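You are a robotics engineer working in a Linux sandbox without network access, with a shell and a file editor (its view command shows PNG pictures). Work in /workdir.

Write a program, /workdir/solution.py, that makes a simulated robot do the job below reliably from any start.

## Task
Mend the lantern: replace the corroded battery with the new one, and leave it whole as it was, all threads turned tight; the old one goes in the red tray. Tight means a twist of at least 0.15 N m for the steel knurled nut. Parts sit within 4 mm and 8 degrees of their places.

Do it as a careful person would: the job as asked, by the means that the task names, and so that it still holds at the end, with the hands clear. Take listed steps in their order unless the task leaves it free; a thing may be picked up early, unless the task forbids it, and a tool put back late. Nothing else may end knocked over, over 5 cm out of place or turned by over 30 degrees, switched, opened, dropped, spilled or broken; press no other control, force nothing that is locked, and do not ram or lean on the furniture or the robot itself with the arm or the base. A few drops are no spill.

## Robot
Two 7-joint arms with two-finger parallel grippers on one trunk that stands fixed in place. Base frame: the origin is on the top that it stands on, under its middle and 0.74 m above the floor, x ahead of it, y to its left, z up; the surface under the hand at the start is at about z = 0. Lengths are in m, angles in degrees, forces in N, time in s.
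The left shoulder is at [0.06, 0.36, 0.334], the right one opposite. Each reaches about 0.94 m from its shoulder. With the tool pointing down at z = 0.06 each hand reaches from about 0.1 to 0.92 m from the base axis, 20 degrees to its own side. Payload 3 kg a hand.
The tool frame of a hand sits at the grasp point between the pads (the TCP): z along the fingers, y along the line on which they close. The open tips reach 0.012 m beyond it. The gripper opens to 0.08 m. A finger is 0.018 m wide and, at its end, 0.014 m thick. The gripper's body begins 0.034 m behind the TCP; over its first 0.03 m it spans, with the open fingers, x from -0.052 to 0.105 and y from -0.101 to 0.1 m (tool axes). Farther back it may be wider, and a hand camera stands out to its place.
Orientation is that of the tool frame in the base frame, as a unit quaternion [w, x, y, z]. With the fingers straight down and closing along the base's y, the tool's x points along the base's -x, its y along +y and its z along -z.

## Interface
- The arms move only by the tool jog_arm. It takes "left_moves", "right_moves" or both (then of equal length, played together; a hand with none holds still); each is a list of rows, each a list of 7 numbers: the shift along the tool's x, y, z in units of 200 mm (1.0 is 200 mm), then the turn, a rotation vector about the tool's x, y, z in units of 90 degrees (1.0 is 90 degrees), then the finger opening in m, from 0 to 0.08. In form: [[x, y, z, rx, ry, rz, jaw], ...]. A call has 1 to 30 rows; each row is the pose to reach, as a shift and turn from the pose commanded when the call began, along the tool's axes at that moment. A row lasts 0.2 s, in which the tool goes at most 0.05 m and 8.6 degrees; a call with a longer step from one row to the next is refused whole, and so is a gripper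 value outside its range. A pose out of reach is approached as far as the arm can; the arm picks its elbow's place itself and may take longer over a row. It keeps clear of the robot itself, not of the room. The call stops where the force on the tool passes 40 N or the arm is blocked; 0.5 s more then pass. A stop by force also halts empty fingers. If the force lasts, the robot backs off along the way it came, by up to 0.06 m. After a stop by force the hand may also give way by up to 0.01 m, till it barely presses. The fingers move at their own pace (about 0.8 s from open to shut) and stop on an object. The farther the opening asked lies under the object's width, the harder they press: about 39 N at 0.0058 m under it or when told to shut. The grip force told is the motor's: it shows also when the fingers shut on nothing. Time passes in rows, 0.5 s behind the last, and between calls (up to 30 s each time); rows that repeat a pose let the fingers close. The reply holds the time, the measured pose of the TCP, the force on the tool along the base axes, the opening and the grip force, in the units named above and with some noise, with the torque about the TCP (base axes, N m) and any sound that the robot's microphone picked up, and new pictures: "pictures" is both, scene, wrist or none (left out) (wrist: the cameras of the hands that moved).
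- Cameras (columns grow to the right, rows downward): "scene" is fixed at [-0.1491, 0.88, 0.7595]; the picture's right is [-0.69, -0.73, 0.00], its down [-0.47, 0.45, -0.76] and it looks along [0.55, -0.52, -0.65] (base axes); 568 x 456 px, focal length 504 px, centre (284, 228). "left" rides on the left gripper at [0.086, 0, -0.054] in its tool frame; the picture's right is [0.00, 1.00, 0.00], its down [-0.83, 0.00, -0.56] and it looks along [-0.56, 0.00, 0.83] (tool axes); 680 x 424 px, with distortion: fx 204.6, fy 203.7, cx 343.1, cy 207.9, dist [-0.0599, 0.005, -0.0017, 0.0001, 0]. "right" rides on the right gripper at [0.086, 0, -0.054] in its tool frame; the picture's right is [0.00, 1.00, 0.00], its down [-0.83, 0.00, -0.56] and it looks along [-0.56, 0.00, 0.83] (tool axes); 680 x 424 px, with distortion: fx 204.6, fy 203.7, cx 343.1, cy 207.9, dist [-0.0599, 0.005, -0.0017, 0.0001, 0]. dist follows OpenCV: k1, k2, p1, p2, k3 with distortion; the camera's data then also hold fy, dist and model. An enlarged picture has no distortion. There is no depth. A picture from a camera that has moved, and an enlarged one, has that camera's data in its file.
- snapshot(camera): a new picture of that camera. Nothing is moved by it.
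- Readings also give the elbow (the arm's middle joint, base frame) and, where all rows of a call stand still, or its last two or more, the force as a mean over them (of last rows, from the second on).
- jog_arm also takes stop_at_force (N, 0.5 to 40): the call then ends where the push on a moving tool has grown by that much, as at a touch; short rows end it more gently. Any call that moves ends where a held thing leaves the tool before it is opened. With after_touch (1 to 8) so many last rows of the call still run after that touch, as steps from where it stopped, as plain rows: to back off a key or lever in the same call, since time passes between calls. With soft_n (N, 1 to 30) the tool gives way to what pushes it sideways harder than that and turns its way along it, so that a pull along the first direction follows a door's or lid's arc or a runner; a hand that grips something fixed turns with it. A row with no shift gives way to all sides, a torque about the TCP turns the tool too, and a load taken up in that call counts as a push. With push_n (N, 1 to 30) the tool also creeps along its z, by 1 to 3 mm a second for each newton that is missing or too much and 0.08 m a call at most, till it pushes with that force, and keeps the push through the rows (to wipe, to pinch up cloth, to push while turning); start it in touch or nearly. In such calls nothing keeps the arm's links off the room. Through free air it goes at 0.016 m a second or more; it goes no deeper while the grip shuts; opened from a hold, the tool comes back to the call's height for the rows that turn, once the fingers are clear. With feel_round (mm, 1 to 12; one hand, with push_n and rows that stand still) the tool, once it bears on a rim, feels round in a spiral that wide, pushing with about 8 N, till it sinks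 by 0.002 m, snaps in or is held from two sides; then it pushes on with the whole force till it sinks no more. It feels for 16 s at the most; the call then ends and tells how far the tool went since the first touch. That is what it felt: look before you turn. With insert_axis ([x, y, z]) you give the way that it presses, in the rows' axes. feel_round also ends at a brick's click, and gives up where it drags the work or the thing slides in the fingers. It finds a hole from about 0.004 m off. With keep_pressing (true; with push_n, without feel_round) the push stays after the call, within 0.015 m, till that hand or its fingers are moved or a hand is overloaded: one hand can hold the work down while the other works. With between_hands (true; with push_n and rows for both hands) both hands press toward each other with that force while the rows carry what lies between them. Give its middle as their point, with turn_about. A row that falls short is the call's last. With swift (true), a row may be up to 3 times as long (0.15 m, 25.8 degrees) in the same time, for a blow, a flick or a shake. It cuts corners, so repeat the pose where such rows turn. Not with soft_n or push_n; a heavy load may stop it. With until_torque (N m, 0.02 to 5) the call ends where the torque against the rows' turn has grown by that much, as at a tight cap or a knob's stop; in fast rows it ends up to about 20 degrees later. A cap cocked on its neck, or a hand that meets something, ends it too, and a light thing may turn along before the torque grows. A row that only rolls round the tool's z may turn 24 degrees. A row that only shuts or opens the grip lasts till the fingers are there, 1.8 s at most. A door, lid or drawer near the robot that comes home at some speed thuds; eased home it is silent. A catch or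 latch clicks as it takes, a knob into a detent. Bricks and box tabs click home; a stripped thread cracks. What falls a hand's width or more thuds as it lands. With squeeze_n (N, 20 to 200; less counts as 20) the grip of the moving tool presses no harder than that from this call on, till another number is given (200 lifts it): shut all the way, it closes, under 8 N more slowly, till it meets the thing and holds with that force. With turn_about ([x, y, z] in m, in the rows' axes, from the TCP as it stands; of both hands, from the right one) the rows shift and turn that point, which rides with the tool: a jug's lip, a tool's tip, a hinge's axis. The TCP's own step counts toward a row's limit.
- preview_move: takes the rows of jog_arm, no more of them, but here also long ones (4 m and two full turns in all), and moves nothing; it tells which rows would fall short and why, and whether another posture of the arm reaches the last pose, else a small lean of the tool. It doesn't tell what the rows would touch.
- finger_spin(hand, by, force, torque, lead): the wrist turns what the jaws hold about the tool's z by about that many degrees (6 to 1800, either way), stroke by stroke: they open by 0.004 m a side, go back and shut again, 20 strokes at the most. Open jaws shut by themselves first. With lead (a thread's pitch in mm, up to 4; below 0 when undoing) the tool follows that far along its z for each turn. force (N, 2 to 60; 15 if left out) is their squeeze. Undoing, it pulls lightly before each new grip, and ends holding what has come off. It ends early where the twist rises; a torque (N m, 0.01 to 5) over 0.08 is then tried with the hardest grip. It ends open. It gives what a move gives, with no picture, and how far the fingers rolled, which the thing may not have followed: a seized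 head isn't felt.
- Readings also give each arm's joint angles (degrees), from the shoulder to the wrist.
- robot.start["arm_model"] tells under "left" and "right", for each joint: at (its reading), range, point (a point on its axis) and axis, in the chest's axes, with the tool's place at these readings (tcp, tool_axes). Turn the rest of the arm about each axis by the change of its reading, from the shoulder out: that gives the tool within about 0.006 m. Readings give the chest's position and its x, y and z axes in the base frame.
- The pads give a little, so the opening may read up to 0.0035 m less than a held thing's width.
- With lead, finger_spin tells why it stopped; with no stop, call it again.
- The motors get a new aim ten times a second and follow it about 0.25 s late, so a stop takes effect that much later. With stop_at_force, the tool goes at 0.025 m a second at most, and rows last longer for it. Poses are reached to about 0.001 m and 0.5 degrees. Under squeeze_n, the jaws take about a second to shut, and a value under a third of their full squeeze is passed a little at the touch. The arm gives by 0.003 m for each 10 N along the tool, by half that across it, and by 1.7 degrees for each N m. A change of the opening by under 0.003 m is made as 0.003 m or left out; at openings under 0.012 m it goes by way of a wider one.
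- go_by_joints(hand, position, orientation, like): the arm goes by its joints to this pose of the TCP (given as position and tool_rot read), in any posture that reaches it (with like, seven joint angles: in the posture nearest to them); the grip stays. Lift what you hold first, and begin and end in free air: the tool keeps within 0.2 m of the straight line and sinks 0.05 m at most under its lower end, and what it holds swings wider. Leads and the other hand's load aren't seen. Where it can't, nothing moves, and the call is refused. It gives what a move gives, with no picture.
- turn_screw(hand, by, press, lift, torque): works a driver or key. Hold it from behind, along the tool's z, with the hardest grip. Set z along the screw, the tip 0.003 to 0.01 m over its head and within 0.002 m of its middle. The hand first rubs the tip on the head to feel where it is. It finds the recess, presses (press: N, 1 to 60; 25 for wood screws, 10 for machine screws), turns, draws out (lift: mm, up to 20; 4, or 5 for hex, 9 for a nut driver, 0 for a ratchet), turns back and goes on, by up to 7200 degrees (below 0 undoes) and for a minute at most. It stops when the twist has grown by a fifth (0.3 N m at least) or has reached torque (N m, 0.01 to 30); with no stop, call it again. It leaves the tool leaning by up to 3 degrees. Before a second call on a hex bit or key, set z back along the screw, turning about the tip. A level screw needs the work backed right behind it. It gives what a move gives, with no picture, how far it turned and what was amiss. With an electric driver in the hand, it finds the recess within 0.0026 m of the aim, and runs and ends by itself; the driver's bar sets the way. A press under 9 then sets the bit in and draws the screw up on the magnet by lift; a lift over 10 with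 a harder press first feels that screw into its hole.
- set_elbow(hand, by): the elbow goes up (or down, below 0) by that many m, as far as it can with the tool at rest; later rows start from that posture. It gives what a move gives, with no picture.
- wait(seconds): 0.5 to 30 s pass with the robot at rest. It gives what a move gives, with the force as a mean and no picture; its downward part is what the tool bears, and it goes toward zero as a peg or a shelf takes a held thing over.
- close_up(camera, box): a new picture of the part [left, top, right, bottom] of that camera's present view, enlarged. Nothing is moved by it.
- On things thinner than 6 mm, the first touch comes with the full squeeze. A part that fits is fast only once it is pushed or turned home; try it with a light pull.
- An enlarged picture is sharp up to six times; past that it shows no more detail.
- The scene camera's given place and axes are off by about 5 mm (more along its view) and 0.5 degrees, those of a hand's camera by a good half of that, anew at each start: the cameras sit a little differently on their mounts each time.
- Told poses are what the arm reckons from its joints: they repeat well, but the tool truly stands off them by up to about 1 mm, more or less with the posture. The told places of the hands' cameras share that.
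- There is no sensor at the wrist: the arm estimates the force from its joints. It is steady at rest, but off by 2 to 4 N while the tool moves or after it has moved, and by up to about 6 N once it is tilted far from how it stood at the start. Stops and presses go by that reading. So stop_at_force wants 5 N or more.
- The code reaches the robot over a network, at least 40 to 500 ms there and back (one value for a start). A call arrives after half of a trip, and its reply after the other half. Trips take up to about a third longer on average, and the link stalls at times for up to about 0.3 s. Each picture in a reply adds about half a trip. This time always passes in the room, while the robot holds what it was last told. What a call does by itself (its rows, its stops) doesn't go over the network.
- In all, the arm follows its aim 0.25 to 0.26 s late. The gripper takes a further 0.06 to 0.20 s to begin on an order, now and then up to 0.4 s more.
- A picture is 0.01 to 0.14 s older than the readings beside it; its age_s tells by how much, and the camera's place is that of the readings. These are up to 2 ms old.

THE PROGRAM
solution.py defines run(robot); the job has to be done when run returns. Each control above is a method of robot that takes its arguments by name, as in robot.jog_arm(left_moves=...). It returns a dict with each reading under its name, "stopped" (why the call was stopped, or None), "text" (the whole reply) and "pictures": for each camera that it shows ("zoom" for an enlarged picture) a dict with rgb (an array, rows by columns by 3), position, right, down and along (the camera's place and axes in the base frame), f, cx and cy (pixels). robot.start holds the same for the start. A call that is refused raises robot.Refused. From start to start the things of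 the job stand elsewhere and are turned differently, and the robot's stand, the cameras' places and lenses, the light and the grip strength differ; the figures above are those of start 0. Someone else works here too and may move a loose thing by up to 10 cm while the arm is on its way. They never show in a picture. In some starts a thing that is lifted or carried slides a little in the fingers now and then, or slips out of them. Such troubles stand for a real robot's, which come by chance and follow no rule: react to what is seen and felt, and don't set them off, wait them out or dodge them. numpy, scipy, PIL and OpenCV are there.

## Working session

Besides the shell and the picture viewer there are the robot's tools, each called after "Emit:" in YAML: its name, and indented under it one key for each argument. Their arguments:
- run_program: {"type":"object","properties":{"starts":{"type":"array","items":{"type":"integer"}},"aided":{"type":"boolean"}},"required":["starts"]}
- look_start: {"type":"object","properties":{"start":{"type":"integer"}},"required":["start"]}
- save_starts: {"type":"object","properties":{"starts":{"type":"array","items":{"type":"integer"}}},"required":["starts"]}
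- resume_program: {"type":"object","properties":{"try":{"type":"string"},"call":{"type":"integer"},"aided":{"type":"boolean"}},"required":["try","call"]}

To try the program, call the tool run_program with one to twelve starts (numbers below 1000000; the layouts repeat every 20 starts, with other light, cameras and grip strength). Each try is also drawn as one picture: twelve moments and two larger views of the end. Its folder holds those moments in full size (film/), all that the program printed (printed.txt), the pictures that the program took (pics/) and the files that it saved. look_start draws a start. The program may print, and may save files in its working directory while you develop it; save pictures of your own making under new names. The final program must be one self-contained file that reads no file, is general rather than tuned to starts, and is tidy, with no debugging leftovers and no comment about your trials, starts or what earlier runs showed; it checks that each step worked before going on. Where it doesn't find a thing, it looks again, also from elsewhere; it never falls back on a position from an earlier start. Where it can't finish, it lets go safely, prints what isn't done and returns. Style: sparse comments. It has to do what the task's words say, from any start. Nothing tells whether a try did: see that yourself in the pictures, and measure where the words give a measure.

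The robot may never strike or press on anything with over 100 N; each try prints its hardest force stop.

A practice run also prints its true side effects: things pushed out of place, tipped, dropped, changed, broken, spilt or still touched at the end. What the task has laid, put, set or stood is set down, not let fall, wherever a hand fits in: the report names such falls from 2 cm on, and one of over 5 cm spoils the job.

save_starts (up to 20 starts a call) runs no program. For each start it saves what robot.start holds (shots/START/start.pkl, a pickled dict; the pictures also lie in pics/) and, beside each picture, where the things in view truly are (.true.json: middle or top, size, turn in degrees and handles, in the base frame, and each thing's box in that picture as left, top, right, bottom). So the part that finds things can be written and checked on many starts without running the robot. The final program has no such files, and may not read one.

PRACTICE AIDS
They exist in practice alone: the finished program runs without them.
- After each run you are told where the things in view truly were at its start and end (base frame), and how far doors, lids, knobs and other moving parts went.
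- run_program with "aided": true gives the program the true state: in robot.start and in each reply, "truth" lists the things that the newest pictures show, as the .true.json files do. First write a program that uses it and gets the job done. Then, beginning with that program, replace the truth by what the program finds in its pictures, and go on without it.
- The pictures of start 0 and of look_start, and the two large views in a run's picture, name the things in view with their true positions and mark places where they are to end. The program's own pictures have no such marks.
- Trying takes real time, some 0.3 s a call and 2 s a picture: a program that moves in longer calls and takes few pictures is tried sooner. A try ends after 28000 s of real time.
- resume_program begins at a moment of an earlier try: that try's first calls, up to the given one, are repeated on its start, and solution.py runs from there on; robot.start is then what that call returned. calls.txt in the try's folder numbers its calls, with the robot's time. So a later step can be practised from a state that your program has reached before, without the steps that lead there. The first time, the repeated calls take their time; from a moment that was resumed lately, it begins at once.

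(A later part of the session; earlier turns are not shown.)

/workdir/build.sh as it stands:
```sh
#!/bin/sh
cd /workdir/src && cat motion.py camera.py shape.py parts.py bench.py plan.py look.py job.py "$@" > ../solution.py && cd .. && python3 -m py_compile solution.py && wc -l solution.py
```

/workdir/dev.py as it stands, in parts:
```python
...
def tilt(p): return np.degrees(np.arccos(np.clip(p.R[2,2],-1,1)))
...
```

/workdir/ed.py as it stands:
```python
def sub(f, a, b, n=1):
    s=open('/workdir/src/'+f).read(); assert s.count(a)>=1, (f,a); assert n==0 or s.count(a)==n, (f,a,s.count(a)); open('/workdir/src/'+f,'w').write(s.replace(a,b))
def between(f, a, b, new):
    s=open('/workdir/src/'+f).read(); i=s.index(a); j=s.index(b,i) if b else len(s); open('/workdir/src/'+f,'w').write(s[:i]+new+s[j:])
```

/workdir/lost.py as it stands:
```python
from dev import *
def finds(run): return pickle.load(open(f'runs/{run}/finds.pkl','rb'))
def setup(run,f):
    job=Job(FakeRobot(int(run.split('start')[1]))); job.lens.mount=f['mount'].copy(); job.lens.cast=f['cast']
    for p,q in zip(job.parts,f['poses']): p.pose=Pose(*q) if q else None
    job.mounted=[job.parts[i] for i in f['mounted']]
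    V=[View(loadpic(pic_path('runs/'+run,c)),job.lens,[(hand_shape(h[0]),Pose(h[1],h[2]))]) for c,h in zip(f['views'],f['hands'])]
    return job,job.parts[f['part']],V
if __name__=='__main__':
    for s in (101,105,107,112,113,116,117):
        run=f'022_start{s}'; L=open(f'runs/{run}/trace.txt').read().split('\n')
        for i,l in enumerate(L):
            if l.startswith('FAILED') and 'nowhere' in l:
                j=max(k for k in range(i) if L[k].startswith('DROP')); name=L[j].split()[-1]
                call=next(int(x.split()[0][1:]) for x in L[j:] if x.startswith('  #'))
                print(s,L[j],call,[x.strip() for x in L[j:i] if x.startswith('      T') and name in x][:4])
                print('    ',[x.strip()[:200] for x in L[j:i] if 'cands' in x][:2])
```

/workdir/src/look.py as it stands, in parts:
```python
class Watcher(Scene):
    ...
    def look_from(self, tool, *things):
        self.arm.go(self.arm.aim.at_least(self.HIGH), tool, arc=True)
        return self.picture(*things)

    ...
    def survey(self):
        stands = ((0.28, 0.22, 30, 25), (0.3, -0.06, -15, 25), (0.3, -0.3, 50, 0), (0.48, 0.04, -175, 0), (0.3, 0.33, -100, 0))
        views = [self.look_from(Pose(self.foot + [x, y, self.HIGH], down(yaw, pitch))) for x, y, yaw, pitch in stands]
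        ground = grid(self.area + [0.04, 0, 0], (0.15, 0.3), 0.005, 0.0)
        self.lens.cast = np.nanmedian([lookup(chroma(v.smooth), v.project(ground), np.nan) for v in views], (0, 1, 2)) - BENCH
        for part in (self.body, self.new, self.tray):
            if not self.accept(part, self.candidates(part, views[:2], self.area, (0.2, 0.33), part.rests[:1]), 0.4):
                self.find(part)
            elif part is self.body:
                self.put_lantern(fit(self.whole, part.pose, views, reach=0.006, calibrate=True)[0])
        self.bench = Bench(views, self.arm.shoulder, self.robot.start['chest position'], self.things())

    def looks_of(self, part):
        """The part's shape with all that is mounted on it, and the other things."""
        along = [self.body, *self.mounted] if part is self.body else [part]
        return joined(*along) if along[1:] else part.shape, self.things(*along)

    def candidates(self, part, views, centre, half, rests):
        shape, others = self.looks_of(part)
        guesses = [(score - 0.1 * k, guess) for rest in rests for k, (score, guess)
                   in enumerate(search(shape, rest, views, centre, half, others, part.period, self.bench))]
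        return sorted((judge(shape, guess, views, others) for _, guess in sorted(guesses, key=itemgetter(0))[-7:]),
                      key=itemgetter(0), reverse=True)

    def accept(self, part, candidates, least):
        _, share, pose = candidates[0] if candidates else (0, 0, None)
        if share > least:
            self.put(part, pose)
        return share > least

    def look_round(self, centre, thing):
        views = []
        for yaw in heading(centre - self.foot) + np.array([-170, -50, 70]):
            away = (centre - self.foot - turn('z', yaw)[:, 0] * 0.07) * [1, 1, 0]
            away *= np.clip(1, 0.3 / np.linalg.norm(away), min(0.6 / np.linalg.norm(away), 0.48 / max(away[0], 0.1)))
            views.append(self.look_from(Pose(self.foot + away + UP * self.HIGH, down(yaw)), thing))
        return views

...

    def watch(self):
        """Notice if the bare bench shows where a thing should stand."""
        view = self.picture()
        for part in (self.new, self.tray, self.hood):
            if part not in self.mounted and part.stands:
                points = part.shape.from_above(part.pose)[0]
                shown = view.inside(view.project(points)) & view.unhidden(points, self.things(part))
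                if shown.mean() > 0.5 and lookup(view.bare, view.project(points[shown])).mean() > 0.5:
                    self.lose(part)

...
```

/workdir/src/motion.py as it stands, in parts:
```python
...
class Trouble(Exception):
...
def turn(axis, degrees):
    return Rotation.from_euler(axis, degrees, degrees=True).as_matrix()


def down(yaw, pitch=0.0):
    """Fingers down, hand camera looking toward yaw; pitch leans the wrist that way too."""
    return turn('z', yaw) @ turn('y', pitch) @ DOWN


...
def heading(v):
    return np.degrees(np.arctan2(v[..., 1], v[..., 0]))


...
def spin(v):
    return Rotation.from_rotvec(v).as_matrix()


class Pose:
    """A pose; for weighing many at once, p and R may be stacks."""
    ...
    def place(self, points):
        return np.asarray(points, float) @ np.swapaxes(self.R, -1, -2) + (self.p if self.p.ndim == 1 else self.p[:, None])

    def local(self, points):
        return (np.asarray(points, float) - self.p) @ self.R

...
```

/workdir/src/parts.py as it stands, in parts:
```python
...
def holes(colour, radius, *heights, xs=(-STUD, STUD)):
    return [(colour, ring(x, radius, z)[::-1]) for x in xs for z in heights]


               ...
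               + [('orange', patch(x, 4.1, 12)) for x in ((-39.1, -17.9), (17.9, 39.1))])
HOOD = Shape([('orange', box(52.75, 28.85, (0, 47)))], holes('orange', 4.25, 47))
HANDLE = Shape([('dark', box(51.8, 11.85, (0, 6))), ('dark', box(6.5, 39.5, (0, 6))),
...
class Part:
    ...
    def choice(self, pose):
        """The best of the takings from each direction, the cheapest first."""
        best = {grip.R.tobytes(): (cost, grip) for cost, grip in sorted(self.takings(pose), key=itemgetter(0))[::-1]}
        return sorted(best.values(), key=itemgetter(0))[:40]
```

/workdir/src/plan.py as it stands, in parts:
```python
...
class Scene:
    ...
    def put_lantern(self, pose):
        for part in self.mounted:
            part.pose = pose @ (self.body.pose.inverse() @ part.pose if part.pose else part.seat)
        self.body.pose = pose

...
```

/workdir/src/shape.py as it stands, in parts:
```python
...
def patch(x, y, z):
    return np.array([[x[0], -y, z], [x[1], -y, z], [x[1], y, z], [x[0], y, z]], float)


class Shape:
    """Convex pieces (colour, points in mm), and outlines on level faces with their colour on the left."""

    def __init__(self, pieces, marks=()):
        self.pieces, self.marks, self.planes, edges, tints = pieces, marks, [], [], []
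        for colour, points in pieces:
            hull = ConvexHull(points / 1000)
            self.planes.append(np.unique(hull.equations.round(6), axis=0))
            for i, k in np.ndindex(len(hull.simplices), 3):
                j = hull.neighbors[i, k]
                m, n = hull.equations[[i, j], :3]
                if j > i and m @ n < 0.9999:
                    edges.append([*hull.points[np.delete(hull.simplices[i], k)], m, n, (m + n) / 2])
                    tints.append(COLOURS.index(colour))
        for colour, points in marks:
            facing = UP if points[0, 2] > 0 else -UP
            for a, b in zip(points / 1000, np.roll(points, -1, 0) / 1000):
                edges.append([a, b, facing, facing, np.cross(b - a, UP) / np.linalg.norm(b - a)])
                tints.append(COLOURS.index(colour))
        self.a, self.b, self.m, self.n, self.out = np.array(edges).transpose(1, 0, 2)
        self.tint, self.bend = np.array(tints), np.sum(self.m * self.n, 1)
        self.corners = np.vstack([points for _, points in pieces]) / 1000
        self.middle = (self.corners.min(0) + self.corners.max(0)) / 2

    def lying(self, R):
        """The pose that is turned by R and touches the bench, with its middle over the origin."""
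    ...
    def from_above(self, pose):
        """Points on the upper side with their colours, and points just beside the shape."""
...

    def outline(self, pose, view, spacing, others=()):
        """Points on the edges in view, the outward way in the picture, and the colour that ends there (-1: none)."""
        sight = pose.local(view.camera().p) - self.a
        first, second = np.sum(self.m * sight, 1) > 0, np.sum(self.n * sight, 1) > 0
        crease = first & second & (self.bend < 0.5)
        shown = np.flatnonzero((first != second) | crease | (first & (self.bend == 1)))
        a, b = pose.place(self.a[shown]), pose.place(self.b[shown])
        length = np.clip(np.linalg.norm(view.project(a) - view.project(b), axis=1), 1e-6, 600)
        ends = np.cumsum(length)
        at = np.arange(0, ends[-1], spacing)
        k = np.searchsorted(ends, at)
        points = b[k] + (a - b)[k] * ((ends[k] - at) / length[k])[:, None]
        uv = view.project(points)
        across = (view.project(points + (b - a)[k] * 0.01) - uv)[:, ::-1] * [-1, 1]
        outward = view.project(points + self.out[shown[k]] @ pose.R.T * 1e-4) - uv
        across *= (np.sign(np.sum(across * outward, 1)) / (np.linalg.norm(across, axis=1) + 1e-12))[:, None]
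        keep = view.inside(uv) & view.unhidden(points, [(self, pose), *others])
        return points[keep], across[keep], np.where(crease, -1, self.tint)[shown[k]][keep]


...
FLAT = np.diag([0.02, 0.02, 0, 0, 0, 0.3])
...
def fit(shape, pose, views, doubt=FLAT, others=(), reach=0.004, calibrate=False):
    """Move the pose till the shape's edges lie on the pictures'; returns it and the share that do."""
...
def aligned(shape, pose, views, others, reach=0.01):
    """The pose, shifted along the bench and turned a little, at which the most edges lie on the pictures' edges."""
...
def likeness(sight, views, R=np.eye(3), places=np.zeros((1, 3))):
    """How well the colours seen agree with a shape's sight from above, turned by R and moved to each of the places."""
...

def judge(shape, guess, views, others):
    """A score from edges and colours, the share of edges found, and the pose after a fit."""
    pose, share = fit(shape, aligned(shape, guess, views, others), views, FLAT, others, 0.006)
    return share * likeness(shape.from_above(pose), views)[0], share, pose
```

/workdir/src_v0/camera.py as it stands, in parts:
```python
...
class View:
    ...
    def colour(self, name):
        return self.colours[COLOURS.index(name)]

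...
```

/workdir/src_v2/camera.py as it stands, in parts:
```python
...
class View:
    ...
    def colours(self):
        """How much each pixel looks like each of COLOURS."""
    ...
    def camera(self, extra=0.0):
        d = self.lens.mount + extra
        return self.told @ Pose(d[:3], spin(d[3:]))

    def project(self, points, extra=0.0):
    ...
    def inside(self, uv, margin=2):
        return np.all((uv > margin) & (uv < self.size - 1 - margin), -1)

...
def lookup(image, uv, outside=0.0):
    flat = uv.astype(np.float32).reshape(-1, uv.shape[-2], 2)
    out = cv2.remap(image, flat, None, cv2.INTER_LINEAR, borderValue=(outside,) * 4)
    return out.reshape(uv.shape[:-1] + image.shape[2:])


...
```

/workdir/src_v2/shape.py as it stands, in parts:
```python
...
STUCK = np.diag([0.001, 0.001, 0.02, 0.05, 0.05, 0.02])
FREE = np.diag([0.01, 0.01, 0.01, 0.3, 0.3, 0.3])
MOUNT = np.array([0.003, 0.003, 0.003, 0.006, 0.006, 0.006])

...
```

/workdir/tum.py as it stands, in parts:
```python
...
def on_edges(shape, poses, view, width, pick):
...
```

Emit:
resume_program:
  try: "025_start134"
  call: 229
  aided: true

```text
start 134: the program ran to its end; ended at 596 s after 1 calls; force stops 0; side effects: none; picture: runs/026_start134/film.png
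truly, at the start (base frame, m): orange lantern middle [0.273, 0.408, 0.074], turned -89.0 degrees; new battery middle [0.196, 0.293, 0.053], turned -72.0 degrees; lantern hood middle [0.296, 0.409, 0.101], turned -89.0 degrees; lantern handle middle [0.296, 0.409, 0.147], turned -89.0 degrees; steel knurled nut middle [0.295, 0.452, 0.138], turned -89.0 degrees; steel knurled nut middle [0.296, 0.366, 0.138], turned -89.0 degrees; scrap tray top [0.188, 0.575, 0.004], turned -71.0 degrees; leaflet middle [0.601, 0.381, 0.133], turned -96.0 degrees; leaflet middle [0.582, -0.12, 0.133], turned -90.0 degrees; long valve cover middle [0.398, 0.03, 0.007], turned -90.0 degrees; red bolt carton middle [0.408, 0.284, 0.01], turned -98.0 degrees; rubber valve cap middle [0.283, 0.094, 0.006], turned -90.0 degrees; rubber valve cap middle [0.283, 0.048, 0.006], turned -90.0 degrees; rubber valve cap middle [0.283, 0.002, 0.006], turned -90.0 degrees; refilled battery middle [0.298, -0.12, 0.058], turned -90.0 degrees; rubber valve cap middle [0.233, 0.094, 0.006], turned -90.0 degrees
truly, at the end (base frame, m): orange lantern middle [0.355, 0.408, 0.074], turned -86.0 degrees; new battery middle [0.196, 0.293, 0.053], turned -72.0 degrees; lantern hood middle [0.378, 0.409, 0.102], turned -86.0 degrees; lantern handle middle [0.378, 0.409, 0.147], turned -86.0 degrees; steel knurled nut middle [0.402, 0.792, 0.01], turned 166.0 degrees; steel knurled nut middle [0.381, 0.366, 0.138], turned -86.0 degrees; scrap tray top [0.188, 0.575, 0.004], turned -71.0 degrees; plate pack middle [0.371, -0.416, 0.06], turned -90.0 degrees; plate pack middle [0.371, -0.478, 0.06], turned -90.0 degrees; plate pack middle [0.265, -0.416, 0.06], turned -90.0 degrees; plate pack middle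 [0.265, -0.478, 0.06], turned -90.0 degrees; leaflet middle [0.601, 0.381, 0.133], turned -96.0 degrees; drying board middle [0.318, -0.478, 0.01], turned -90.0 degrees; red tray middle [0.188, 0.575, 0.015], turned -71.0 degrees
truly, parts that move: flat brown box inner wall turns from 90 (shut) to 0 (open) degrees: 0 at the start, 0 to 0 on the way, 0 at the end; flat brown box right front ear turns from 90 (shut) to 0 (open) degrees: -0 at the start, -0 to -0 on the way, -0 at the end; flat brown box wall top turns from 90 (shut) to 0 (open) degrees: -0 at the start, -0 to -0 on the way, -0 at the end; flat brown box right side turns from 90 (shut) to 0 (open) degrees: -0 at the start, -0 to -0 on the way, -0 at the end; flat brown box right back ear turns from 90 (shut) to 0 (open) degrees: 0 at the start, 0 to 0 on the way, 0 at the end; flat brown box front wall turns from 90 (shut) to 0 (open) degrees: -0 at the start, -0 to -0 on the way, -0 at the end
[0.3933, 0.847, 0.331] [-163.8, -44.7, 90.0, 106.4, 45.9, 78.4, -143.7] [0.2961, 0.3771, 0.5589]
time: 596.3
left_position: [0.3827, 0.5525, 0.3929]
left_tool_rot: [0.001, -0.001, 1.0, 0.0]
left_ft_force: [1.1, 2.4, 0.1]
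left_ft_torque: [-0.18, 0.14, 0.24]
left_width: 0.0529
left_grip_force: 0.0
left_joint angles: [-26.1, -33.1, -4.0, 141.6, -2.3, 71.4, -28.6]
left_elbow: [-0.0347, 0.32, 0.6441]
right_position: [0.3603, -0.4202, 0.4203]
right_tool_rot: [-0.002, 0.0, 1.0, -0.002]
right_ft_force: [-2.2, -1.1, -0.5]
right_ft_torque: [0.13, -0.31, 0.13]
right_width: 0.08
right_grip_force: 0.1
right_joint angles: [7.2, -48.3, -13.5, 146.2, -10.3, 81.6, -0.3]
right_elbow: [-0.119, -0.4021, 0.6039]
chest position: [0.0001, -0.0001, 0.334]
chest axes: [[1.0, 0.0, 0.0], [0.0, 1.0, 0.0], [0.0, 0.0, 1.0]]
```

```bash
cd /workdir && cp -r src src_v3 && cat > e1.py <<'EOF'
from ed import *
# shapes
sub('parts.py', "holes('orange', 4.25, 47))", "[*holes('orange', 4.25, 47), ('orange', patch((-50.15, 50.15), 26.25, 0)[::-1])])")
between('shape.py', "    def outline(self", "        uv = view.project(points)\n        across", '''    def facing(self, eye):
        """Which edges show from the eye, and which of them are creases."""
        first, second = (eye @ normal.T > np.sum(self.a * normal, 1) for normal in (self.m, self.n))
        crease = first & second & (self.bend < 0.5)
        return (first != second) | crease | (first & (self.bend == 1)), crease

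    def outline(self, pose, view, spacing, others=()):
        """Points on the edges in view, the outward way in the picture, and the colour that ends there (-1: none)."""
        shown, crease = self.facing(pose.local(view.camera().p))
        shown = np.flatnonzero(shown)
        a, b = pose.place(self.a[shown]), pose.place(self.b[shown])
        k, points = spread(a, b, np.linalg.norm(view.project(a) - view.project(b), axis=1).clip(1e-6, 600) / spacing)
''')
sub('shape.py', "class Shape:", '''def spread(a, b, counts):
    """So many points along each of the lines from a to b, and the line that each lies on."""
    ends = np.cumsum(counts)
    at = np.arange(ends[-1])
    k = np.searchsorted(ends, at)
    return k, b[k] + (a - b)[k] * ((ends[k] - at) / counts[k])[:, None]


class Shape:''')
sub('shape.py', "        self.middle = (self.corners.min(0) + self.corners.max(0)) / 2\n", "        self.middle = (self.corners.min(0) + self.corners.max(0)) / 2\n        self.radius = np.linalg.norm(self.corners - self.middle, axis=1).max()\n")
sub('shape.py', "SLID =", "FREE = np.diag([0.01, 0.01, 0.01, 0.3, 0.3, 0.3])\nSLID =")
between('shape.py', "def judge(", None, '''def on_edges(shape, poses, view, width):
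    """For each of a stack of poses, how well its outline lies within width of edges of its colour."""
    length = np.linalg.norm(shape.b - shape.a, axis=1)
    k, points = spread(shape.a, shape.b, 100 * length / length.sum())
    eyes = np.einsum('ni,nij->nj', view.camera().p - poses.p, poses.R)
    shown, crease = (flags[:, k] for flags in shape.facing(eyes))
    across = np.cross((shape.b - shape.a)[k], eyes[:, None] - points)
    across *= (width * np.sign(np.sum(across * shape.out[k], -1)) / np.linalg.norm(across, axis=-1))[..., None]
    sides = [view.project(poses.place(points + side * across)) for side in (-1, 1)]
    step = np.linalg.norm(np.subtract(*(lookup(view.smooth, uv) for uv in sides)), axis=-1)
    inner, outer = (lookup(view.colours[shape.tint[0]], uv) for uv in sides)
    return np.average(inner * step / (step + 25) * (1 - 0.5 * outer * ~crease) * view.inside(sides[1]), 1, shown)


def search_askew(shape, views, centre):
    """The likeliest pose of the shape turned anyhow near the centre, and that pose upside down."""
    rng, half = np.random.default_rng(0), min(shape.radius, 0.03)
    middles = centre * [1, 1, 0] + rng.uniform([-half, -half, 0], [half, half, 0.16], (30000, 3))
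    odds = np.prod([lookup(view.colours[shape.tint[0]], view.project(middles)) + 0.1 for view in views], 0)
    middles, turns = rng.choice(middles, 10000, p=odds / odds.sum()), Rotation.random(10000, rng).as_matrix()
    for width in np.geomspace(0.16, 0.03, 9):
        poses = Pose(middles - turns @ shape.middle, turns)
        score = np.sum([on_edges(shape, poses, view, width * shape.radius) for view in views], 0)
        sunk = poses.p[:, 2] + np.min(turns[:, 2] @ shape.corners.T, 1) < -2 * width * shape.radius
        best = np.repeat(np.argsort(sunk - score / len(views))[:200], 10)
        middles = rng.normal(middles[best], 0.6 * width * shape.radius)
        turns = spin(rng.normal(0, 0.8 * width, middles.shape)) @ turns[best]
    return [poses[best[0]] @ Pose(shape.middle, turn('x', angle)) @ Pose(-shape.middle) for angle in (0, 180)]


def judge(shape, guess, views, others, doubt=FLAT):
    """A score from edges and colours, the share of edges found, and the pose after a fit."""
    pose, share = fit(shape, aligned(shape, guess, views, others) if doubt is FLAT else guess, views, doubt, others, 0.006)
    return share * likeness(shape.from_above(pose), views)[0], share, pose
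''')
EOF
python3 e1.py && cat > t3.py <<'EOF'
from lost import *
import sys
rows=[]
for run in sorted(glob.glob('runs/02[245]_*')):
    run=run[5:]
    try: F=finds(run)
    except Exception: continue
    seen=set()
    for i,f in enumerate(F):
        if f['half'][0]>0.03 or f['part'] in (0,8): continue
        key=(f['part'],*np.round(f['centre'][:2]/0.012).astype(int))
        if key in seen: continue
        seen.add(key)
        job,part,V=setup(run,f); shape,others=job.looks_of(part)
        kk={'hood':'hood','handle':'handle','nut':'knurled','contact bridge':'contact','new battery':'new batt','corroded battery':'corroded'}[part.name]
        T=sorted({(round(1000*np.linalg.norm(np.array(t['centre'][:2])-f['centre'][:2])),tuple(t['centre']),t['tilt']) for tt in f.get('truth',[]) for t in tt if kk in t['name']})[:1]
        c=job.candidates(part,V,f['centre'],(0.025,0.025),part.rests)[:1]
        t=time.time(); a=sorted((judge(shape,g,V,others,FREE) for g in search_askew(shape,V,f['centre'])),key=itemgetter(0),reverse=True); t=time.time()-t
        def s(x): return '%.2f/%.2f %s t%.0f'%(x[0],x[1],(x[2].place(shape.middle)*1000).round().astype(int),tilt(x[2]))
        print(run[4:],i,part.name[:6],T[0] if T else '','| rest',*map(s,c),'| askew',s(a[0]),'%.2f'%a[1][0],'%.0fs'%t,flush=True)
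EOF
timeout 570 python3 t3.py > t3.out 2>&1; wc -l t3.out; cut -c1-200 t3.out | head -70
```

```text
88 t3.out
start101 4 nut (2, (0.369, 0.588, 0.007), 180) | rest 0.50/0.61 [370 589   7] t180 | askew 0.70/0.84 [370 589   6] t180 0.59 3s
start101 6 nut  | rest 0.50/0.58 [372 654   7] t180 | askew 0.63/0.73 [372 654   6] t179 0.53 3s
start101 8 handle (1, (0.392, 0.66, 0.022), 0) | rest 0.57/0.73 [392 659  22] t0 | askew 0.69/0.87 [392 659  21] t0 0.21 4s
start101 10 handle (2, (0.22, 0.628, 0.026), 0) | rest 0.59/0.81 [221 629  26] t0 | askew 0.66/0.89 [221 629  25] t0 0.22 4s
start101 12 hood (734, (-0.41, 0.338, -0.716), 180) | rest 0.09/0.20 [319 503  29] t90 | askew 0.05/0.19 [326 491  90] t110 0.04 4s
start101 13 hood (767, (-0.41, 0.338, -0.716), 180) | rest 0.13/0.32 [324 465  53] t90 | askew 0.11/0.35 [347 502  51] t3 0.11 4s
start101 15 hood (750, (-0.41, 0.338, -0.716), 180) | rest 0.10/0.22 [315 515  29] t90 | askew 0.15/0.41 [328 501  36] t18 0.12 4s
start101 16 hood (741, (-0.41, 0.338, -0.716), 180) | rest 0.12/0.24 [338 475  29] t90 | askew 0.18/0.50 [349 505  47] t9 0.14 3s
start101 17 hood (733, (-0.41, 0.338, -0.716), 180) | rest 0.10/0.22 [317 503  29] t90 | askew 0.06/0.23 [314 515  59] t75 0.06 3s
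start101 19 hood (948, (-0.41, 0.338, -0.716), 180) | rest 0.12/0.34 [530 349  29] t90 | askew 0.06/0.22 [548 344  83] t114 0.05 4s
start101 20 hood (973, (-0.41, 0.338, -0.716), 180) | rest 0.14/0.41 [531 360  29] t90 | askew 0.10/0.29 [536 338  57] t99 0.09 3s
start101 21 hood (909, (-0.41, 0.338, -0.716), 180) | rest 0.08/0.23 [534 376  53] t90 | askew 0.06/0.25 [522 371  97] t76 0.05 3s
start101 23 contac (1, (0.414, 0.5, 0.006), 0) | rest 0.72/0.98 [415 501   6] t0 | askew 0.74/0.99 [415 501   6] t1 0.53 4s
start101 25 contac  | rest 0.52/0.64 [355 617   6] t180 | askew 0.79/0.91 [355 617   5] t180 0.27 4s
start101 27 corrod (2, (0.303, 0.699, 0.024), 90) | rest 0.37/0.80 [304 699  23] t90 | askew 0.37/0.78 [304 699  23] t90 0.37 4s
start101 31 corrod (1, (0.435, 0.544, 0.053), 0) | rest 0.37/0.94 [435 544  52] t0 | askew 0.35/0.89 [435 544  47] t180 0.12 4s
start101 33 new ba (144, (0.365, 0.674, 0.024), 90) | rest 0.34/0.92 [437 550  52] t0 | askew 0.35/0.86 [437 550  47] t180 0.12 4s
start103 4 nut  | rest 0.12/0.27 [450 201  11] t90 | askew 0.15/0.36 [448 197  14] t76 0.11 3s
start103 5 nut  | rest 0.18/0.37 [457 310  11] t90 | askew 0.18/0.45 [454 308  29] t90 0.09 3s
start103 6 nut  | rest 0.17/0.36 [461 408  11] t90 | askew 0.15/0.35 [459 410  15] t82 0.15 3s
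start103 8 nut  | rest 0.11/0.24 [451 228  11] t90 | askew 0.12/0.30 [451 187  15] t105 0.10 3s
start103 10 nut  | rest 0.13/0.25 [409  98  11] t90 | askew 0.14/0.29 [409  95  11] t70 0.09 4s
start105 4 nut (1, (0.349, 0.492, 0.007), 0) | rest 0.51/0.84 [348 492   7] t0 | askew 0.49/0.85 [348 492   7] t4 0.27 3s
start105 6 nut  | rest 0.52/0.58 [345 579   7] t180 | askew 0.48/0.55 [345 580   7] t178 0.42 4s
start105 8 handle (1, (0.29, 0.242, 0.022), 0) | rest 0.55/0.80 [291 243  22] t0 | askew 0.55/0.79 [290 243  21] t0 0.14 4s
start105 10 handle (1, (0.345, 0.243, 0.039), 86) | rest 0.42/0.57 [345 244  38] t87 | askew 0.54/0.76 [345 243  40] t86 0.16 4s
start105 14 hood (2, (0.221, 0.413, 0.024), 180) | rest 0.62/0.80 [221 414  24] t180 | askew 0.62/0.81 [221 414  23] t180 0.57 3s
start105 16 contac (1, (0.305, 0.494, 0.006), 0) | rest 0.57/0.76 [305 494   6] t0 | askew 0.57/0.76 [305 494   6] t1 0.47 4s
start105 20 corrod (6, (0.244, 0.308, 0.024), 90) | rest 0.29/0.59 [247 304  23] t90 | askew 0.30/0.66 [245 308  24] t91 0.28 4s
start105 22 corrod  | rest 0.34/0.63 [403 518  52] t180 | askew 0.31/0.62 [403 518  54] t179 0.10 3s
start105 24 corrod  | rest 0.24/0.48 [258 486  23] t90 | askew 0.26/0.57 [256 484  32] t100 0.21 3s
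start105 26 new ba (0, (0.308, 0.538, 0.024), 90) | rest 0.49/0.68 [308 537  23] t90 | askew 0.42/0.71 [308 537  24] t90 0.38 3s
start107 6 nut (47, (0.382, 0.375, 0.138), 0) | rest 0.07/0.23 [410 411 176] t180 | askew 0.00/0.00 [390 432  41] t118 0.00 3s
start107 7 nut (90, (0.382, 0.375, 0.138), 0) | rest 0.06/0.29 [372 469 138] t180 | askew 0.05/0.32 [377 462 141] t87 0.04 3s
start107 9 nut (157, (0.382, 0.375, 0.138), 0) | rest 0.16/0.30 [508 472  11] t90 | askew 0.18/0.39 [507 472  16] t85 0.10 4s
start107 10 nut (248, (0.382, 0.375, 0.138), 0) | rest 0.13/0.36 [497 584  11] t90 | askew 0.13/0.42 [498 596  14] t80 0.11 3s
start107 11 nut (140, (0.382, 0.375, 0.138), 0) | rest 0.18/0.35 [521 371  11] t90 | askew 0.15/0.31 [518 370  23] t100 0.14 4s
start107 13 nut (467, (0.382, 0.375, 0.138), 0) | rest 0.19/0.32 [381 837  11] t90 | askew 0.15/0.40 [374 827  19] t109 0.13 4s
start107 14 nut (435, (0.382, 0.375, 0.138), 0) | rest 0.15/0.28 [381 811  11] t90 | askew 0.18/0.43 [376 803  21] t126 0.18 3s
start107 15 nut (211, (0.382, 0.375, 0.138), 0) | rest 0.10/0.21 [531 266  11] t90 | askew 0.11/0.22 [541 234  11] t164 0.11 3s
start107 17 nut (3, (0.193, 0.399, 0.011), 90) | rest 0.51/0.68 [193 400  11] t90 | askew 0.13/0.38 [188 403  13] t91 0.12 4s
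start107 19 handle (0, (0.441, 0.556, 0.022), 139) | rest 0.53/0.66 [441 557  21] t140 | askew 0.64/0.80 [441 557  22] t139 0.18 4s
start107 21 handle (5, (0.275, 0.535, 0.039), 31) | rest 0.19/0.26 [279 543  22] t0 | askew 0.69/0.80 [275 535  40] t31 0.15 5s
start107 22 handle (31, (0.275, 0.535, 0.039), 31) | rest 0.15/0.21 [276 539  22] t0 | askew 0.69/0.84 [275 535  40] t31 0.14 4s
start107 25 handle (26, (0.275, 0.535, 0.039), 31) | rest 0.20/0.28 [277 539  22] t0 | askew 0.67/0.78 [275 535  40] t31 0.12 4s
start107 26 handle (34, (0.275, 0.535, 0.039), 31) | rest 0.19/0.27 [282 542  22] t0 | askew 0.70/0.83 [275 535  39] t31 0.14 5s
start107 29 handle (25, (0.275, 0.535, 0.039), 31) | rest 0.19/0.26 [277 538  22] t0 | askew 0.77/0.88 [275 535  39] t31 0.14 4s
start107 30 handle (24, (0.275, 0.535, 0.039), 31) | rest 0.17/0.23 [279 542  22] t0 | askew 0.66/0.78 [275 535  39] t31 0.15 5s
start107 32 hood (1, (0.29, 0.237, 0.024), 0) | rest 0.72/0.82 [290 238  23] t0 | askew 0.72/0.81 [290 238  23] t0 0.46 3s
start107 34 hood (0, (0.421, 0.571, 0.024), 0) | rest 0.81/0.92 [421 571  23] t0 | askew 0.79/0.89 [421 571  23] t0 0.46 3s
start107 36 hood (0, (0.423, 0.569, 0.024), 0) | rest 0.80/0.93 [423 570  23] t0 | askew 0.79/0.93 [423 570  23] t0 0.48 4s
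start107 38 contac (1, (0.253, 0.241, 0.006), 0) | rest 0.57/0.82 [253 242   6] t0 | askew 0.60/0.86 [253 241   7] t0 0.53 4s
start107 40 contac  | rest 0.71/0.77 [349 195   6] t180 | askew 0.88/0.96 [349 195   7] t180 0.27 4s
start107 42 contac (1, (0.317, 0.251, 0.006), 180) | rest 0.90/0.99 [318 251   6] t180 | askew 0.90/0.99 [318 251   6] t180 0.28 3s
start107 44 contac (1, (0.145, 0.028, 0.006), 0) | rest 0.77/0.96 [145  27   6] t0 | askew 0.77/0.97 [145  27   6] t0 0.67 3s
start107 46 contac (1, (0.345, 0.198, 0.006), 180) | rest 0.92/0.99 [345 198   6] t180 | askew 0.91/0.99 [345 198   6] t180 0.29 3s
start107 48 corrod (128, (0.315, 0.292, 0.024), 90) | rest 0.58/0.80 [208 222  52] t0 | askew 0.39/0.73 [208 222  47] t180 0.15 3s
start107 50 new ba (332, (0.351, 0.624, 0.057), 0) | rest 0.46/0.78 [315 293  23] t90 | askew 0.45/0.80 [311 296  24] t89 0.41 3s
start112 4 nut (1, (0.43, 0.356, 0.007), 0) | rest 0.57/0.94 [429 356   7] t0 | askew 0.57/0.96 [429 356   7] t1 0.33 3s
start112 6 nut (1, (0.442, 0.567, 0.007), 0) | rest 0.71/0.83 [442 567   7] t0 | askew 0.70/0.83 [442 567   7] t1 0.46 3s
start112 8 handle (0, (0.251, 0.388, 0.022), 0) | rest 0.62/0.84 [251 388  22] t0 | askew 0.64/0.86 [251 388  22] t0 0.12 5s
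start112 10 hood (6, (0.402, 0.519, 0.043), 54) | rest 0.10/0.15 [408 518  23] t0 | askew 0.69/0.89 [402 519  42] t55 0.50 3s
start112 11 hood (31, (0.402, 0.519, 0.043), 54) | rest 0.10/0.15 [408 519  24] t0 | askew 0.65/0.84 [402 519  43] t55 0.47 3s
start112 16 hood (2, (0.402, 0.519, 0.043), 54) | rest 0.11/0.16 [408 518  24] t0 | askew 0.64/0.82 [402 519  43] t55 0.46 4s
start112 17 hood (39, (0.402, 0.519, 0.043), 54) | rest 0.10/0.19 [379 495  24] t0 | askew 0.64/0.85 [402 519  43] t55 0.47 3s
start112 18 hood (35, (0.402, 0.519, 0.043), 54) | rest 0.10/0.18 [410 529  29] t90 | askew 0.68/0.88 [402 519  43] t55 0.49 3s
start112 20 contac  | rest 0.50/0.56 [236 326   6] t180 | askew 0.64/0.71 [236 327   5] t180 0.20 3s
start112 22 corrod  | rest 0.26/0.65 [158 516  23] t90 | askew 0.26/0.69 [158 517  24] t89 0.24 3s
start113 4 nut (2, (0.354, 0.548, 0.007), 180) | rest 0.53/0.62 [352 548   7] t180 | askew 0.50/0.59 [352 548   8] t179 0.43 3s
start113 6 nut (221, (0.34, 0.653, 0.007), 0) | rest 0.16/0.31 [489 486  11] t90 | askew 0.11/0.27 [487 492  15] t79 0.11 3s
```

```bash
cd /workdir && tail -n +71 t3.out | cut -c1-200; sed -i "s/runs\/02\[245\]_\*/runs\/02[45]_*/" t3.py; timeout 560 python3 t3.py 2>&1 | cut -c1-200
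```

```text
start113 7 nut (182, (0.34, 0.653, 0.007), 0) | rest 0.11/0.22 [494 549   7] t180 | askew 0.15/0.32 [492 545  11] t100 0.14 3s
start113 8 nut (201, (0.34, 0.653, 0.007), 0) | rest 0.13/0.26 [489 490  11] t90 | askew 0.12/0.28 [492 523  10] t112 0.10 3s
start113 10 nut (224, (0.34, 0.653, 0.007), 0) | rest 0.16/0.32 [489 487  11] t90 | askew 0.12/0.27 [489 488  11] t78 0.12 3s
start113 11 nut (309, (0.34, 0.653, 0.007), 0) | rest 0.14/0.28 [490 387  11] t90 | askew 0.12/0.28 [489 387  20] t99 0.11 3s
start113 14 nut (94, (0.467, 0.839, 0.011), 90) | rest 0.18/0.32 [379 814  11] t90 | askew 0.16/0.42 [374 809  19] t122 0.13 3s
start113 15 nut (90, (0.467, 0.839, 0.011), 90) | rest 0.18/0.29 [379 837  11] t90 | askew 0.18/0.40 [372 836  19] t133 0.17 3s
start113 16 nut (3, (0.467, 0.839, 0.011), 90) | rest 0.19/0.41 [472 839  11] t90 | askew 0.26/0.49 [468 838  20] t58 0.24 3s
start113 18 handle (2, (0.408, 0.196, 0.022), 0) | rest 0.61/0.76 [407 197  22] t0 | askew 0.62/0.78 [406 197  22] t0 0.18 4s
start113 20 handle (2, (0.299, 0.274, 0.022), 0) | rest 0.51/0.70 [298 276  22] t0 | askew 0.54/0.75 [298 276  22] t0 0.13 4s
start113 22 hood  | rest 0.64/0.79 [420 541  24] t180 | askew 0.68/0.85 [420 541  23] t179 0.63 3s
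start113 24 hood (2, (0.308, 0.327, 0.029), 90) | rest 0.46/0.60 [306 328  29] t90 | askew 0.56/0.74 [307 328  30] t90 0.55 3s
start116 4 nut (130, (0.383, 0.368, 0.138), 0) | rest 0.18/0.34 [520 328  11] t90 | askew 0.14/0.39 [514 376  27] t85 0.10 3s
start116 5 nut (144, (0.383, 0.368, 0.138), 0) | rest 0.20/0.38 [519 329  11] t90 | askew 0.16/0.34 [516 326  23] t96 0.12 4s
start116 6 nut (129, (0.225, 0.081, 0.011), 90) | rest 0.07/0.32 [267 194 111] t90 | askew 0.06/0.22 [271 203 102] t125 0.05 3s
start116 8 nut (2, (0.225, 0.081, 0.011), 90) | rest 0.35/0.50 [225  81  11] t90 | askew 0.18/0.40 [225  77  16] t103 0.16 3s
start116 10 nut  | rest 0.54/0.64 [203 450   7] t180 | askew 0.44/0.55 [203 449   7] t173 0.32 3s
start116 12 handle  | rest 0.47/0.56 [106 529  21] t140 | askew 0.52/0.64 [107 530  22] t139 0.17 3s
start116 14 hood  | rest 0.62/0.73 [251 309  24] t180 | askew 0.71/0.83 [250 308  22] t180 0.67 3s
start120 3 new ba (0, (0.375, 0.725, 0.053), 0) | rest 0.54/0.81 [374 725  52] t0 | askew 0.33/0.67 [374 724  47] t179 0.16 5s
start120 5 handle (2, (0.28, 0.18, 0.022), 0) | rest 0.65/0.79 [279 179  22] t0 | askew 0.64/0.78 [279 179  22] t0 0.14 3s
start120 6 handle (1, (0.316, 0.17, 0.022), 0) | rest 0.63/0.77 [315 170  22] t0 | askew 0.65/0.80 [315 170  22] t0 0.18 3s
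start121 3 new ba (0, (0.39, 0.38, 0.053), 0) | rest 0.52/0.72 [389 379  52] t0 | askew 0.44/0.84 [390 380  48] t180 0.16 3s
start122 3 new ba (0, (0.346, 0.546, 0.053), 0) | rest 0.63/0.90 [345 546  52] t0 | askew 0.62/0.90 [345 546  53] t0 0.44 3s
start123 3 new ba (1, (0.33, 0.546, 0.053), 0) | rest 0.62/0.89 [330 545  52] t0 | askew 0.40/0.83 [329 545  48] t180 0.15 3s
start124 3 new ba (1, (0.467, 0.665, 0.053), 0) | rest 0.68/0.91 [467 664  52] t0 | askew 0.49/0.90 [467 664  48] t180 0.23 3s
start125 3 new ba (1, (0.345, 0.515, 0.053), 0) | rest 0.53/0.75 [345 516  52] t0 | askew 0.40/0.78 [345 516  48] t180 0.18 3s
start126 3 new ba (1, (0.359, 0.71, 0.053), 0) | rest 0.48/0.72 [359 710  52] t0 | askew 0.41/0.82 [360 710  48] t180 0.17 3s
start127 3 new ba (0, (0.33, 0.125, 0.053), 0) | rest 0.57/0.87 [330 126  52] t0 | askew 0.45/0.85 [330 126  48] t180 0.15 3s
start128 4 handle (1, (0.367, 0.562, 0.022), 0) | rest 0.69/0.89 [367 562  22] t0 | askew 0.68/0.89 [367 562  22] t0 0.15 4s
start128 14 handle (1, (0.366, 0.572, 0.022), 0) | rest 0.71/0.89 [365 572  22] t0 | askew 0.71/0.89 [365 572  22] t0 0.16 4s
start128 19 handle (1, (0.391, 0.664, 0.022), 0) | rest 0.65/0.89 [390 664  22] t0 | askew 0.65/0.88 [390 664  22] t0 0.15 4s
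start128 20 new ba (0, (0.331, 0.546, 0.053), 0) | rest 0.67/0.93 [330 546  52] t0 | askew 0.67/0.93 [330 546  53] t0 0.47 3s
start128 22 handle (1, (0.456, 0.654, 0.022), 0) | rest 0.69/0.87 [455 654  22] t0 | askew 0.68/0.86 [455 654  22] t0 0.15 3s
start128 24 nut (1, (0.419, 0.545, 0.007), 0) | rest 0.83/0.94 [418 545   7] t0 | askew 0.83/0.94 [418 545   7] t0 0.51 3s
start128 25 nut (1, (0.405, 0.59, 0.007), 0) | rest 0.83/0.94 [404 590   7] t0 | askew 0.82/0.94 [404 590   7] t1 0.49 4s
start129 3 new ba (1, (0.33, 0.53, 0.053), 0) | rest 0.57/0.80 [330 531  52] t0 | askew 0.50/0.94 [330 531  48] t180 0.18 3s
start130 3 new ba (1, (0.405, 0.559, 0.053), 0) | rest 0.56/0.83 [406 560  52] t0 | askew 0.36/0.73 [406 559  47] t180 0.15 3s
start131 3 new ba (1, (0.421, 0.171, 0.053), 0) | rest 0.61/0.95 [422 171  52] t0 | askew 0.45/0.97 [422 171  48] t180 0.16 3s
start131 5 nut (1, (0.388, 0.188, 0.007), 0) | rest 0.73/0.83 [389 188   7] t0 | askew 0.74/0.86 [389 188   7] t2 0.45 3s
start132 4 handle (1, (0.373, 0.699, 0.022), 0) | rest 0.66/0.81 [372 699  22] t0 | askew 0.67/0.81 [372 699  22] t0 0.13 3s
start132 6 hood (5, (0.383, 0.291, 0.041), 162) | rest 0.19/0.27 [383 300  24] t180 | askew 0.86/0.99 [383 291  41] t162 0.79 3s
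start132 7 hood (18, (0.383, 0.291, 0.041), 162) | rest 0.19/0.24 [379 295  24] t180 | askew 0.84/0.97 [383 291  41] t162 0.76 3s
start132 9 hood (9, (0.383, 0.291, 0.041), 162) | rest 0.19/0.27 [384 301  24] t180 | askew 0.85/0.97 [383 291  41] t162 0.78 3s
start132 15 hood (11, (0.383, 0.291, 0.041), 162) | rest 0.18/0.24 [375 289  24] t180 | askew 0.86/0.98 [383 291  41] t162 0.77 3s
start132 25 hood (6, (0.383, 0.291, 0.041), 162) | rest 0.18/0.26 [384 301  24] t180 | askew 0.83/0.96 [383 291  41] t162 0.75 3s
start133 4 handle (1, (0.374, 0.547, 0.022), 0) | rest 0.53/0.64 [374 548  22] t0 | askew 0.68/0.83 [373 548  23] t0 0.18 4s
start133 6 hood (11, (0.369, 0.371, 0.095), 61) | rest 0.09/0.15 [377 384 102] t180 | askew 0.63/0.83 [369 371  96] t61 0.49 4s
start133 7 hood (17, (0.369, 0.371, 0.095), 61) | rest 0.12/0.20 [378 369  23] t0 | askew 0.74/0.95 [369 371  96] t61 0.58 3s
start133 10 hood (12, (0.369, 0.371, 0.095), 61) | rest 0.11/0.17 [371 384 102] t0 | askew 0.74/0.94 [369 371  96] t61 0.57 3s
start133 14 hood (5, (0.369, 0.371, 0.095), 61) | rest 0.09/0.15 [378 369  23] t0 | askew 0.72/0.90 [369 371  96] t61 0.55 3s
start134 4 nut (122, (0.381, 0.366, 0.138), 0) | rest 0.16/0.32 [508 373  11] t90 | askew 0.09/0.27 [502 351  13] t72 0.08 3s
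start134 5 nut (140, (0.381, 0.366, 0.138), 0) | rest 0.16/0.32 [514 430  11] t90 | askew 0.12/0.32 [516 393   8] t76 0.11 3s
start134 7 nut (220, (0.381, 0.366, 0.138), 0) | rest 0.14/0.30 [525 531  11] t90 | askew 0.13/0.31 [522 533  17] t96 0.11 3s
start134 8 nut (153, (0.381, 0.366, 0.138), 0) | rest 0.17/0.35 [515 429  11] t90 | askew 0.15/0.32 [512 429  17] t82 0.13 3s
start134 10 nut (3, (0.402, 0.792, 0.01), 40) | rest 0.25/0.38 [405 791   7] t0 | askew 0.34/0.58 [403 791   9] t29 0.23 3s
start134 13 nut (51, (0.402, 0.792, 0.01), 40) | rest 0.16/0.31 [376 839  11] t90 | askew 0.14/0.43 [374 829  22] t109 0.14 3s
start134 14 nut (24, (0.402, 0.792, 0.01), 40) | rest 0.22/0.34 [405 791   7] t0 | askew 0.15/0.45 [374 809  19] t111 0.13 3s
start134 15 nut (84, (0.402, 0.792, 0.01), 40) | rest 0.10/0.22 [483 777  11] t90 | askew 0.19/0.50 [483 788   9] t99 0.08 3s
start134 19 nut (26, (0.402, 0.792, 0.01), 40) | rest 0.25/0.40 [405 791   7] t0 | askew 0.15/0.46 [374 808  20] t105 0.12 3s
start135 4 nut (1, (0.489, 0.435, 0.011), 90) | rest 0.43/0.61 [489 435  11] t90 | askew 0.26/0.54 [494 435  14] t48 0.25 3s
start136 4 hood (13, (0.358, 0.463, 0.094), 57) | rest 0.11/0.17 [365 475  23] t0 | askew 0.69/0.89 [357 463  94] t57 0.47 3s
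start136 5 hood (9, (0.358, 0.463, 0.094), 57) | rest 0.11/0.19 [375 469  29] t90 | askew 0.80/0.94 [358 463  94] t57 0.54 3s
start136 6 hood (4, (0.358, 0.463, 0.094), 57) | rest 0.10/0.17 [357 449 102] t0 | askew 0.82/0.96 [357 463  94] t57 0.57 3s
start136 8 hood (18, (0.358, 0.463, 0.094), 57) | rest 0.10/0.16 [364 475  23] t0 | askew 0.68/0.88 [357 463  94] t57 0.48 3s
start136 10 hood (39, (0.358, 0.463, 0.094), 57) | rest 0.10/0.16 [364 461 102] t0 | askew 0.76/0.92 [357 463  94] t57 0.55 4s
start136 12 hood (16, (0.358, 0.463, 0.094), 57) | rest 0.10/0.17 [376 469  29] t90 | askew 0.69/0.90 [357 463  94] t58 0.48 3s
start136 13 hood (14, (0.358, 0.463, 0.094), 57) | rest 0.09/0.17 [358 465  23] t0 | askew 0.74/0.88 [357 463  94] t57 0.53 3s
start136 42 hood (25, (0.358, 0.463, 0.094), 57) | rest 0.09/0.15 [355 444 102] t0 | askew 0.78/0.94 [357 463  94] t57 0.57 3s
start137 4 nut (1, (0.396, 0.521, 0.011), 90) | rest 0.34/0.76 [396 521  11] t90 | askew 0.10/0.40 [401 523  15] t115 0.09 3s
start137 6 nut (2, (0.402, 0.503, 0.011), 90) | rest 0.33/0.72 [402 502  11] t90 | askew 0.11/0.38 [406 505  22] t68 0.09 3s
```

```bash
cd /workdir && cat > e2.py <<'EOF'
from ed import *
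between('look.py', "    def look_round(self", "    def watch(self)", '''    def look_round(self, centre, half, height):
        """Views from three sides on a patch of the bench."""
        views, thing = [], (Shape([('casing', box(half * 1000, half * 1000, (0, height * 1000)))]), Pose(centre * [1, 1, 0]))
        for yaw in heading(centre - self.foot) + np.array([-170, -50, 70]):
            away = (centre - self.foot - turn('z', yaw)[:, 0] * 0.07) * [1, 1, 0]
            away *= np.clip(1, 0.3 / np.linalg.norm(away), min(0.6 / np.linalg.norm(away), 0.48 / max(away[0], 0.1)))
            views.append(self.look_from(Pose(self.foot + away + UP * self.HIGH, down(yaw)), thing))
        return views

    def examine(self, part, guess):
        """Whether close views show the part near the guess, at rest or leaning on something; if so, note how it lies."""
        shape, others = self.looks_of(part)
        place = guess.place(shape.middle)
        views = self.look_round(place, 0.9 * shape.radius, place[2] + shape.radius)
        score, share, pose = (self.candidates(part, views, place, (0.025, 0.025), part.rests) or [(0, 0, None)])[0]
        if share < 0.55 and part not in (self.body, self.tray):
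            askew = max((judge(shape, pose, views, others, FREE) for pose in search_askew(shape, views, place)),
                        key=itemgetter(0))
            if askew[0] > max(0.3, 1.3 * score):
                score, share, pose = askew
        if share > 0.45:
            self.put(part, pose)
        return share > 0.45

    def find(self, part):
        """Look for a part from above, ever farther round its last place."""
        centre = part.middle if part.pose else self.area
        for half in (0.13, 0.2, 0.35):
            tried = []
            for _, _, guess in self.candidates(part, self.look_round(centre, half, 0.1), centre, (half, half), part.rests):
                place = guess.place(part.shape.middle)
                if len(tried) < 3 and all(np.linalg.norm(place - other) > 0.03 for other in tried):
                    tried.append(place)
                    if self.examine(part, guess):
                        return
        raise Trouble(f'the {part.name} is nowhere to be seen')

''')
between('look.py', "    def accept(self", "    def look_round(", "")
between('look.py', "            if not self.accept(part, self.candidates(part, views[:2]", "                self.put_lantern(fit(self.whole", '''            _, share, pose = self.candidates(part, views[:2], self.area, (0.2, 0.33), part.rests[:1])[0]
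            if share < 0.4:
                self.find(part)
            else:
                self.put(part, pose)
            if share >= 0.4 and part is self.body:
''')
EOF
python3 e2.py; sed -n 36,62p src/look.py
```

```text
    def lose(self, part):
        self.missing.append(part)
        raise Trouble(f'the {part.name} is not where it was')

    def survey(self):
        stands = ((0.28, 0.22, 30, 25), (0.3, -0.06, -15, 25), (0.3, -0.3, 50, 0), (0.48, 0.04, -175, 0), (0.3, 0.33, -100, 0))
        views = [self.look_from(Pose(self.foot + [x, y, self.HIGH], down(yaw, pitch))) for x, y, yaw, pitch in stands]
        ground = grid(self.area + [0.04, 0, 0], (0.15, 0.3), 0.005, 0.0)
        self.lens.cast = np.nanmedian([lookup(chroma(v.smooth), v.project(ground), np.nan) for v in views], (0, 1, 2)) - BENCH
        for part in (self.body, self.new, self.tray):
            _, share, pose = self.candidates(part, views[:2], self.area, (0.2, 0.33), part.rests[:1])[0]
            if share < 0.4:
                self.find(part)
            else:
                self.put(part, pose)
            if share >= 0.4 and part is self.body:
                self.put_lantern(fit(self.whole, part.pose, views, reach=0.006, calibrate=True)[0])
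        self.bench = Bench(views, self.arm.shoulder, self.robot.start['chest position'], self.things())

    def looks_of(self, part):
        """The part's shape with all that is mounted on it, and the other things."""
        along = [self.body, *self.mounted] if part is self.body else [part]
        return joined(*along) if along[1:] else part.shape, self.things(*along)

    def candidates(self, part, views, centre, half, rests):
        shape, others = self.looks_of(part)
```

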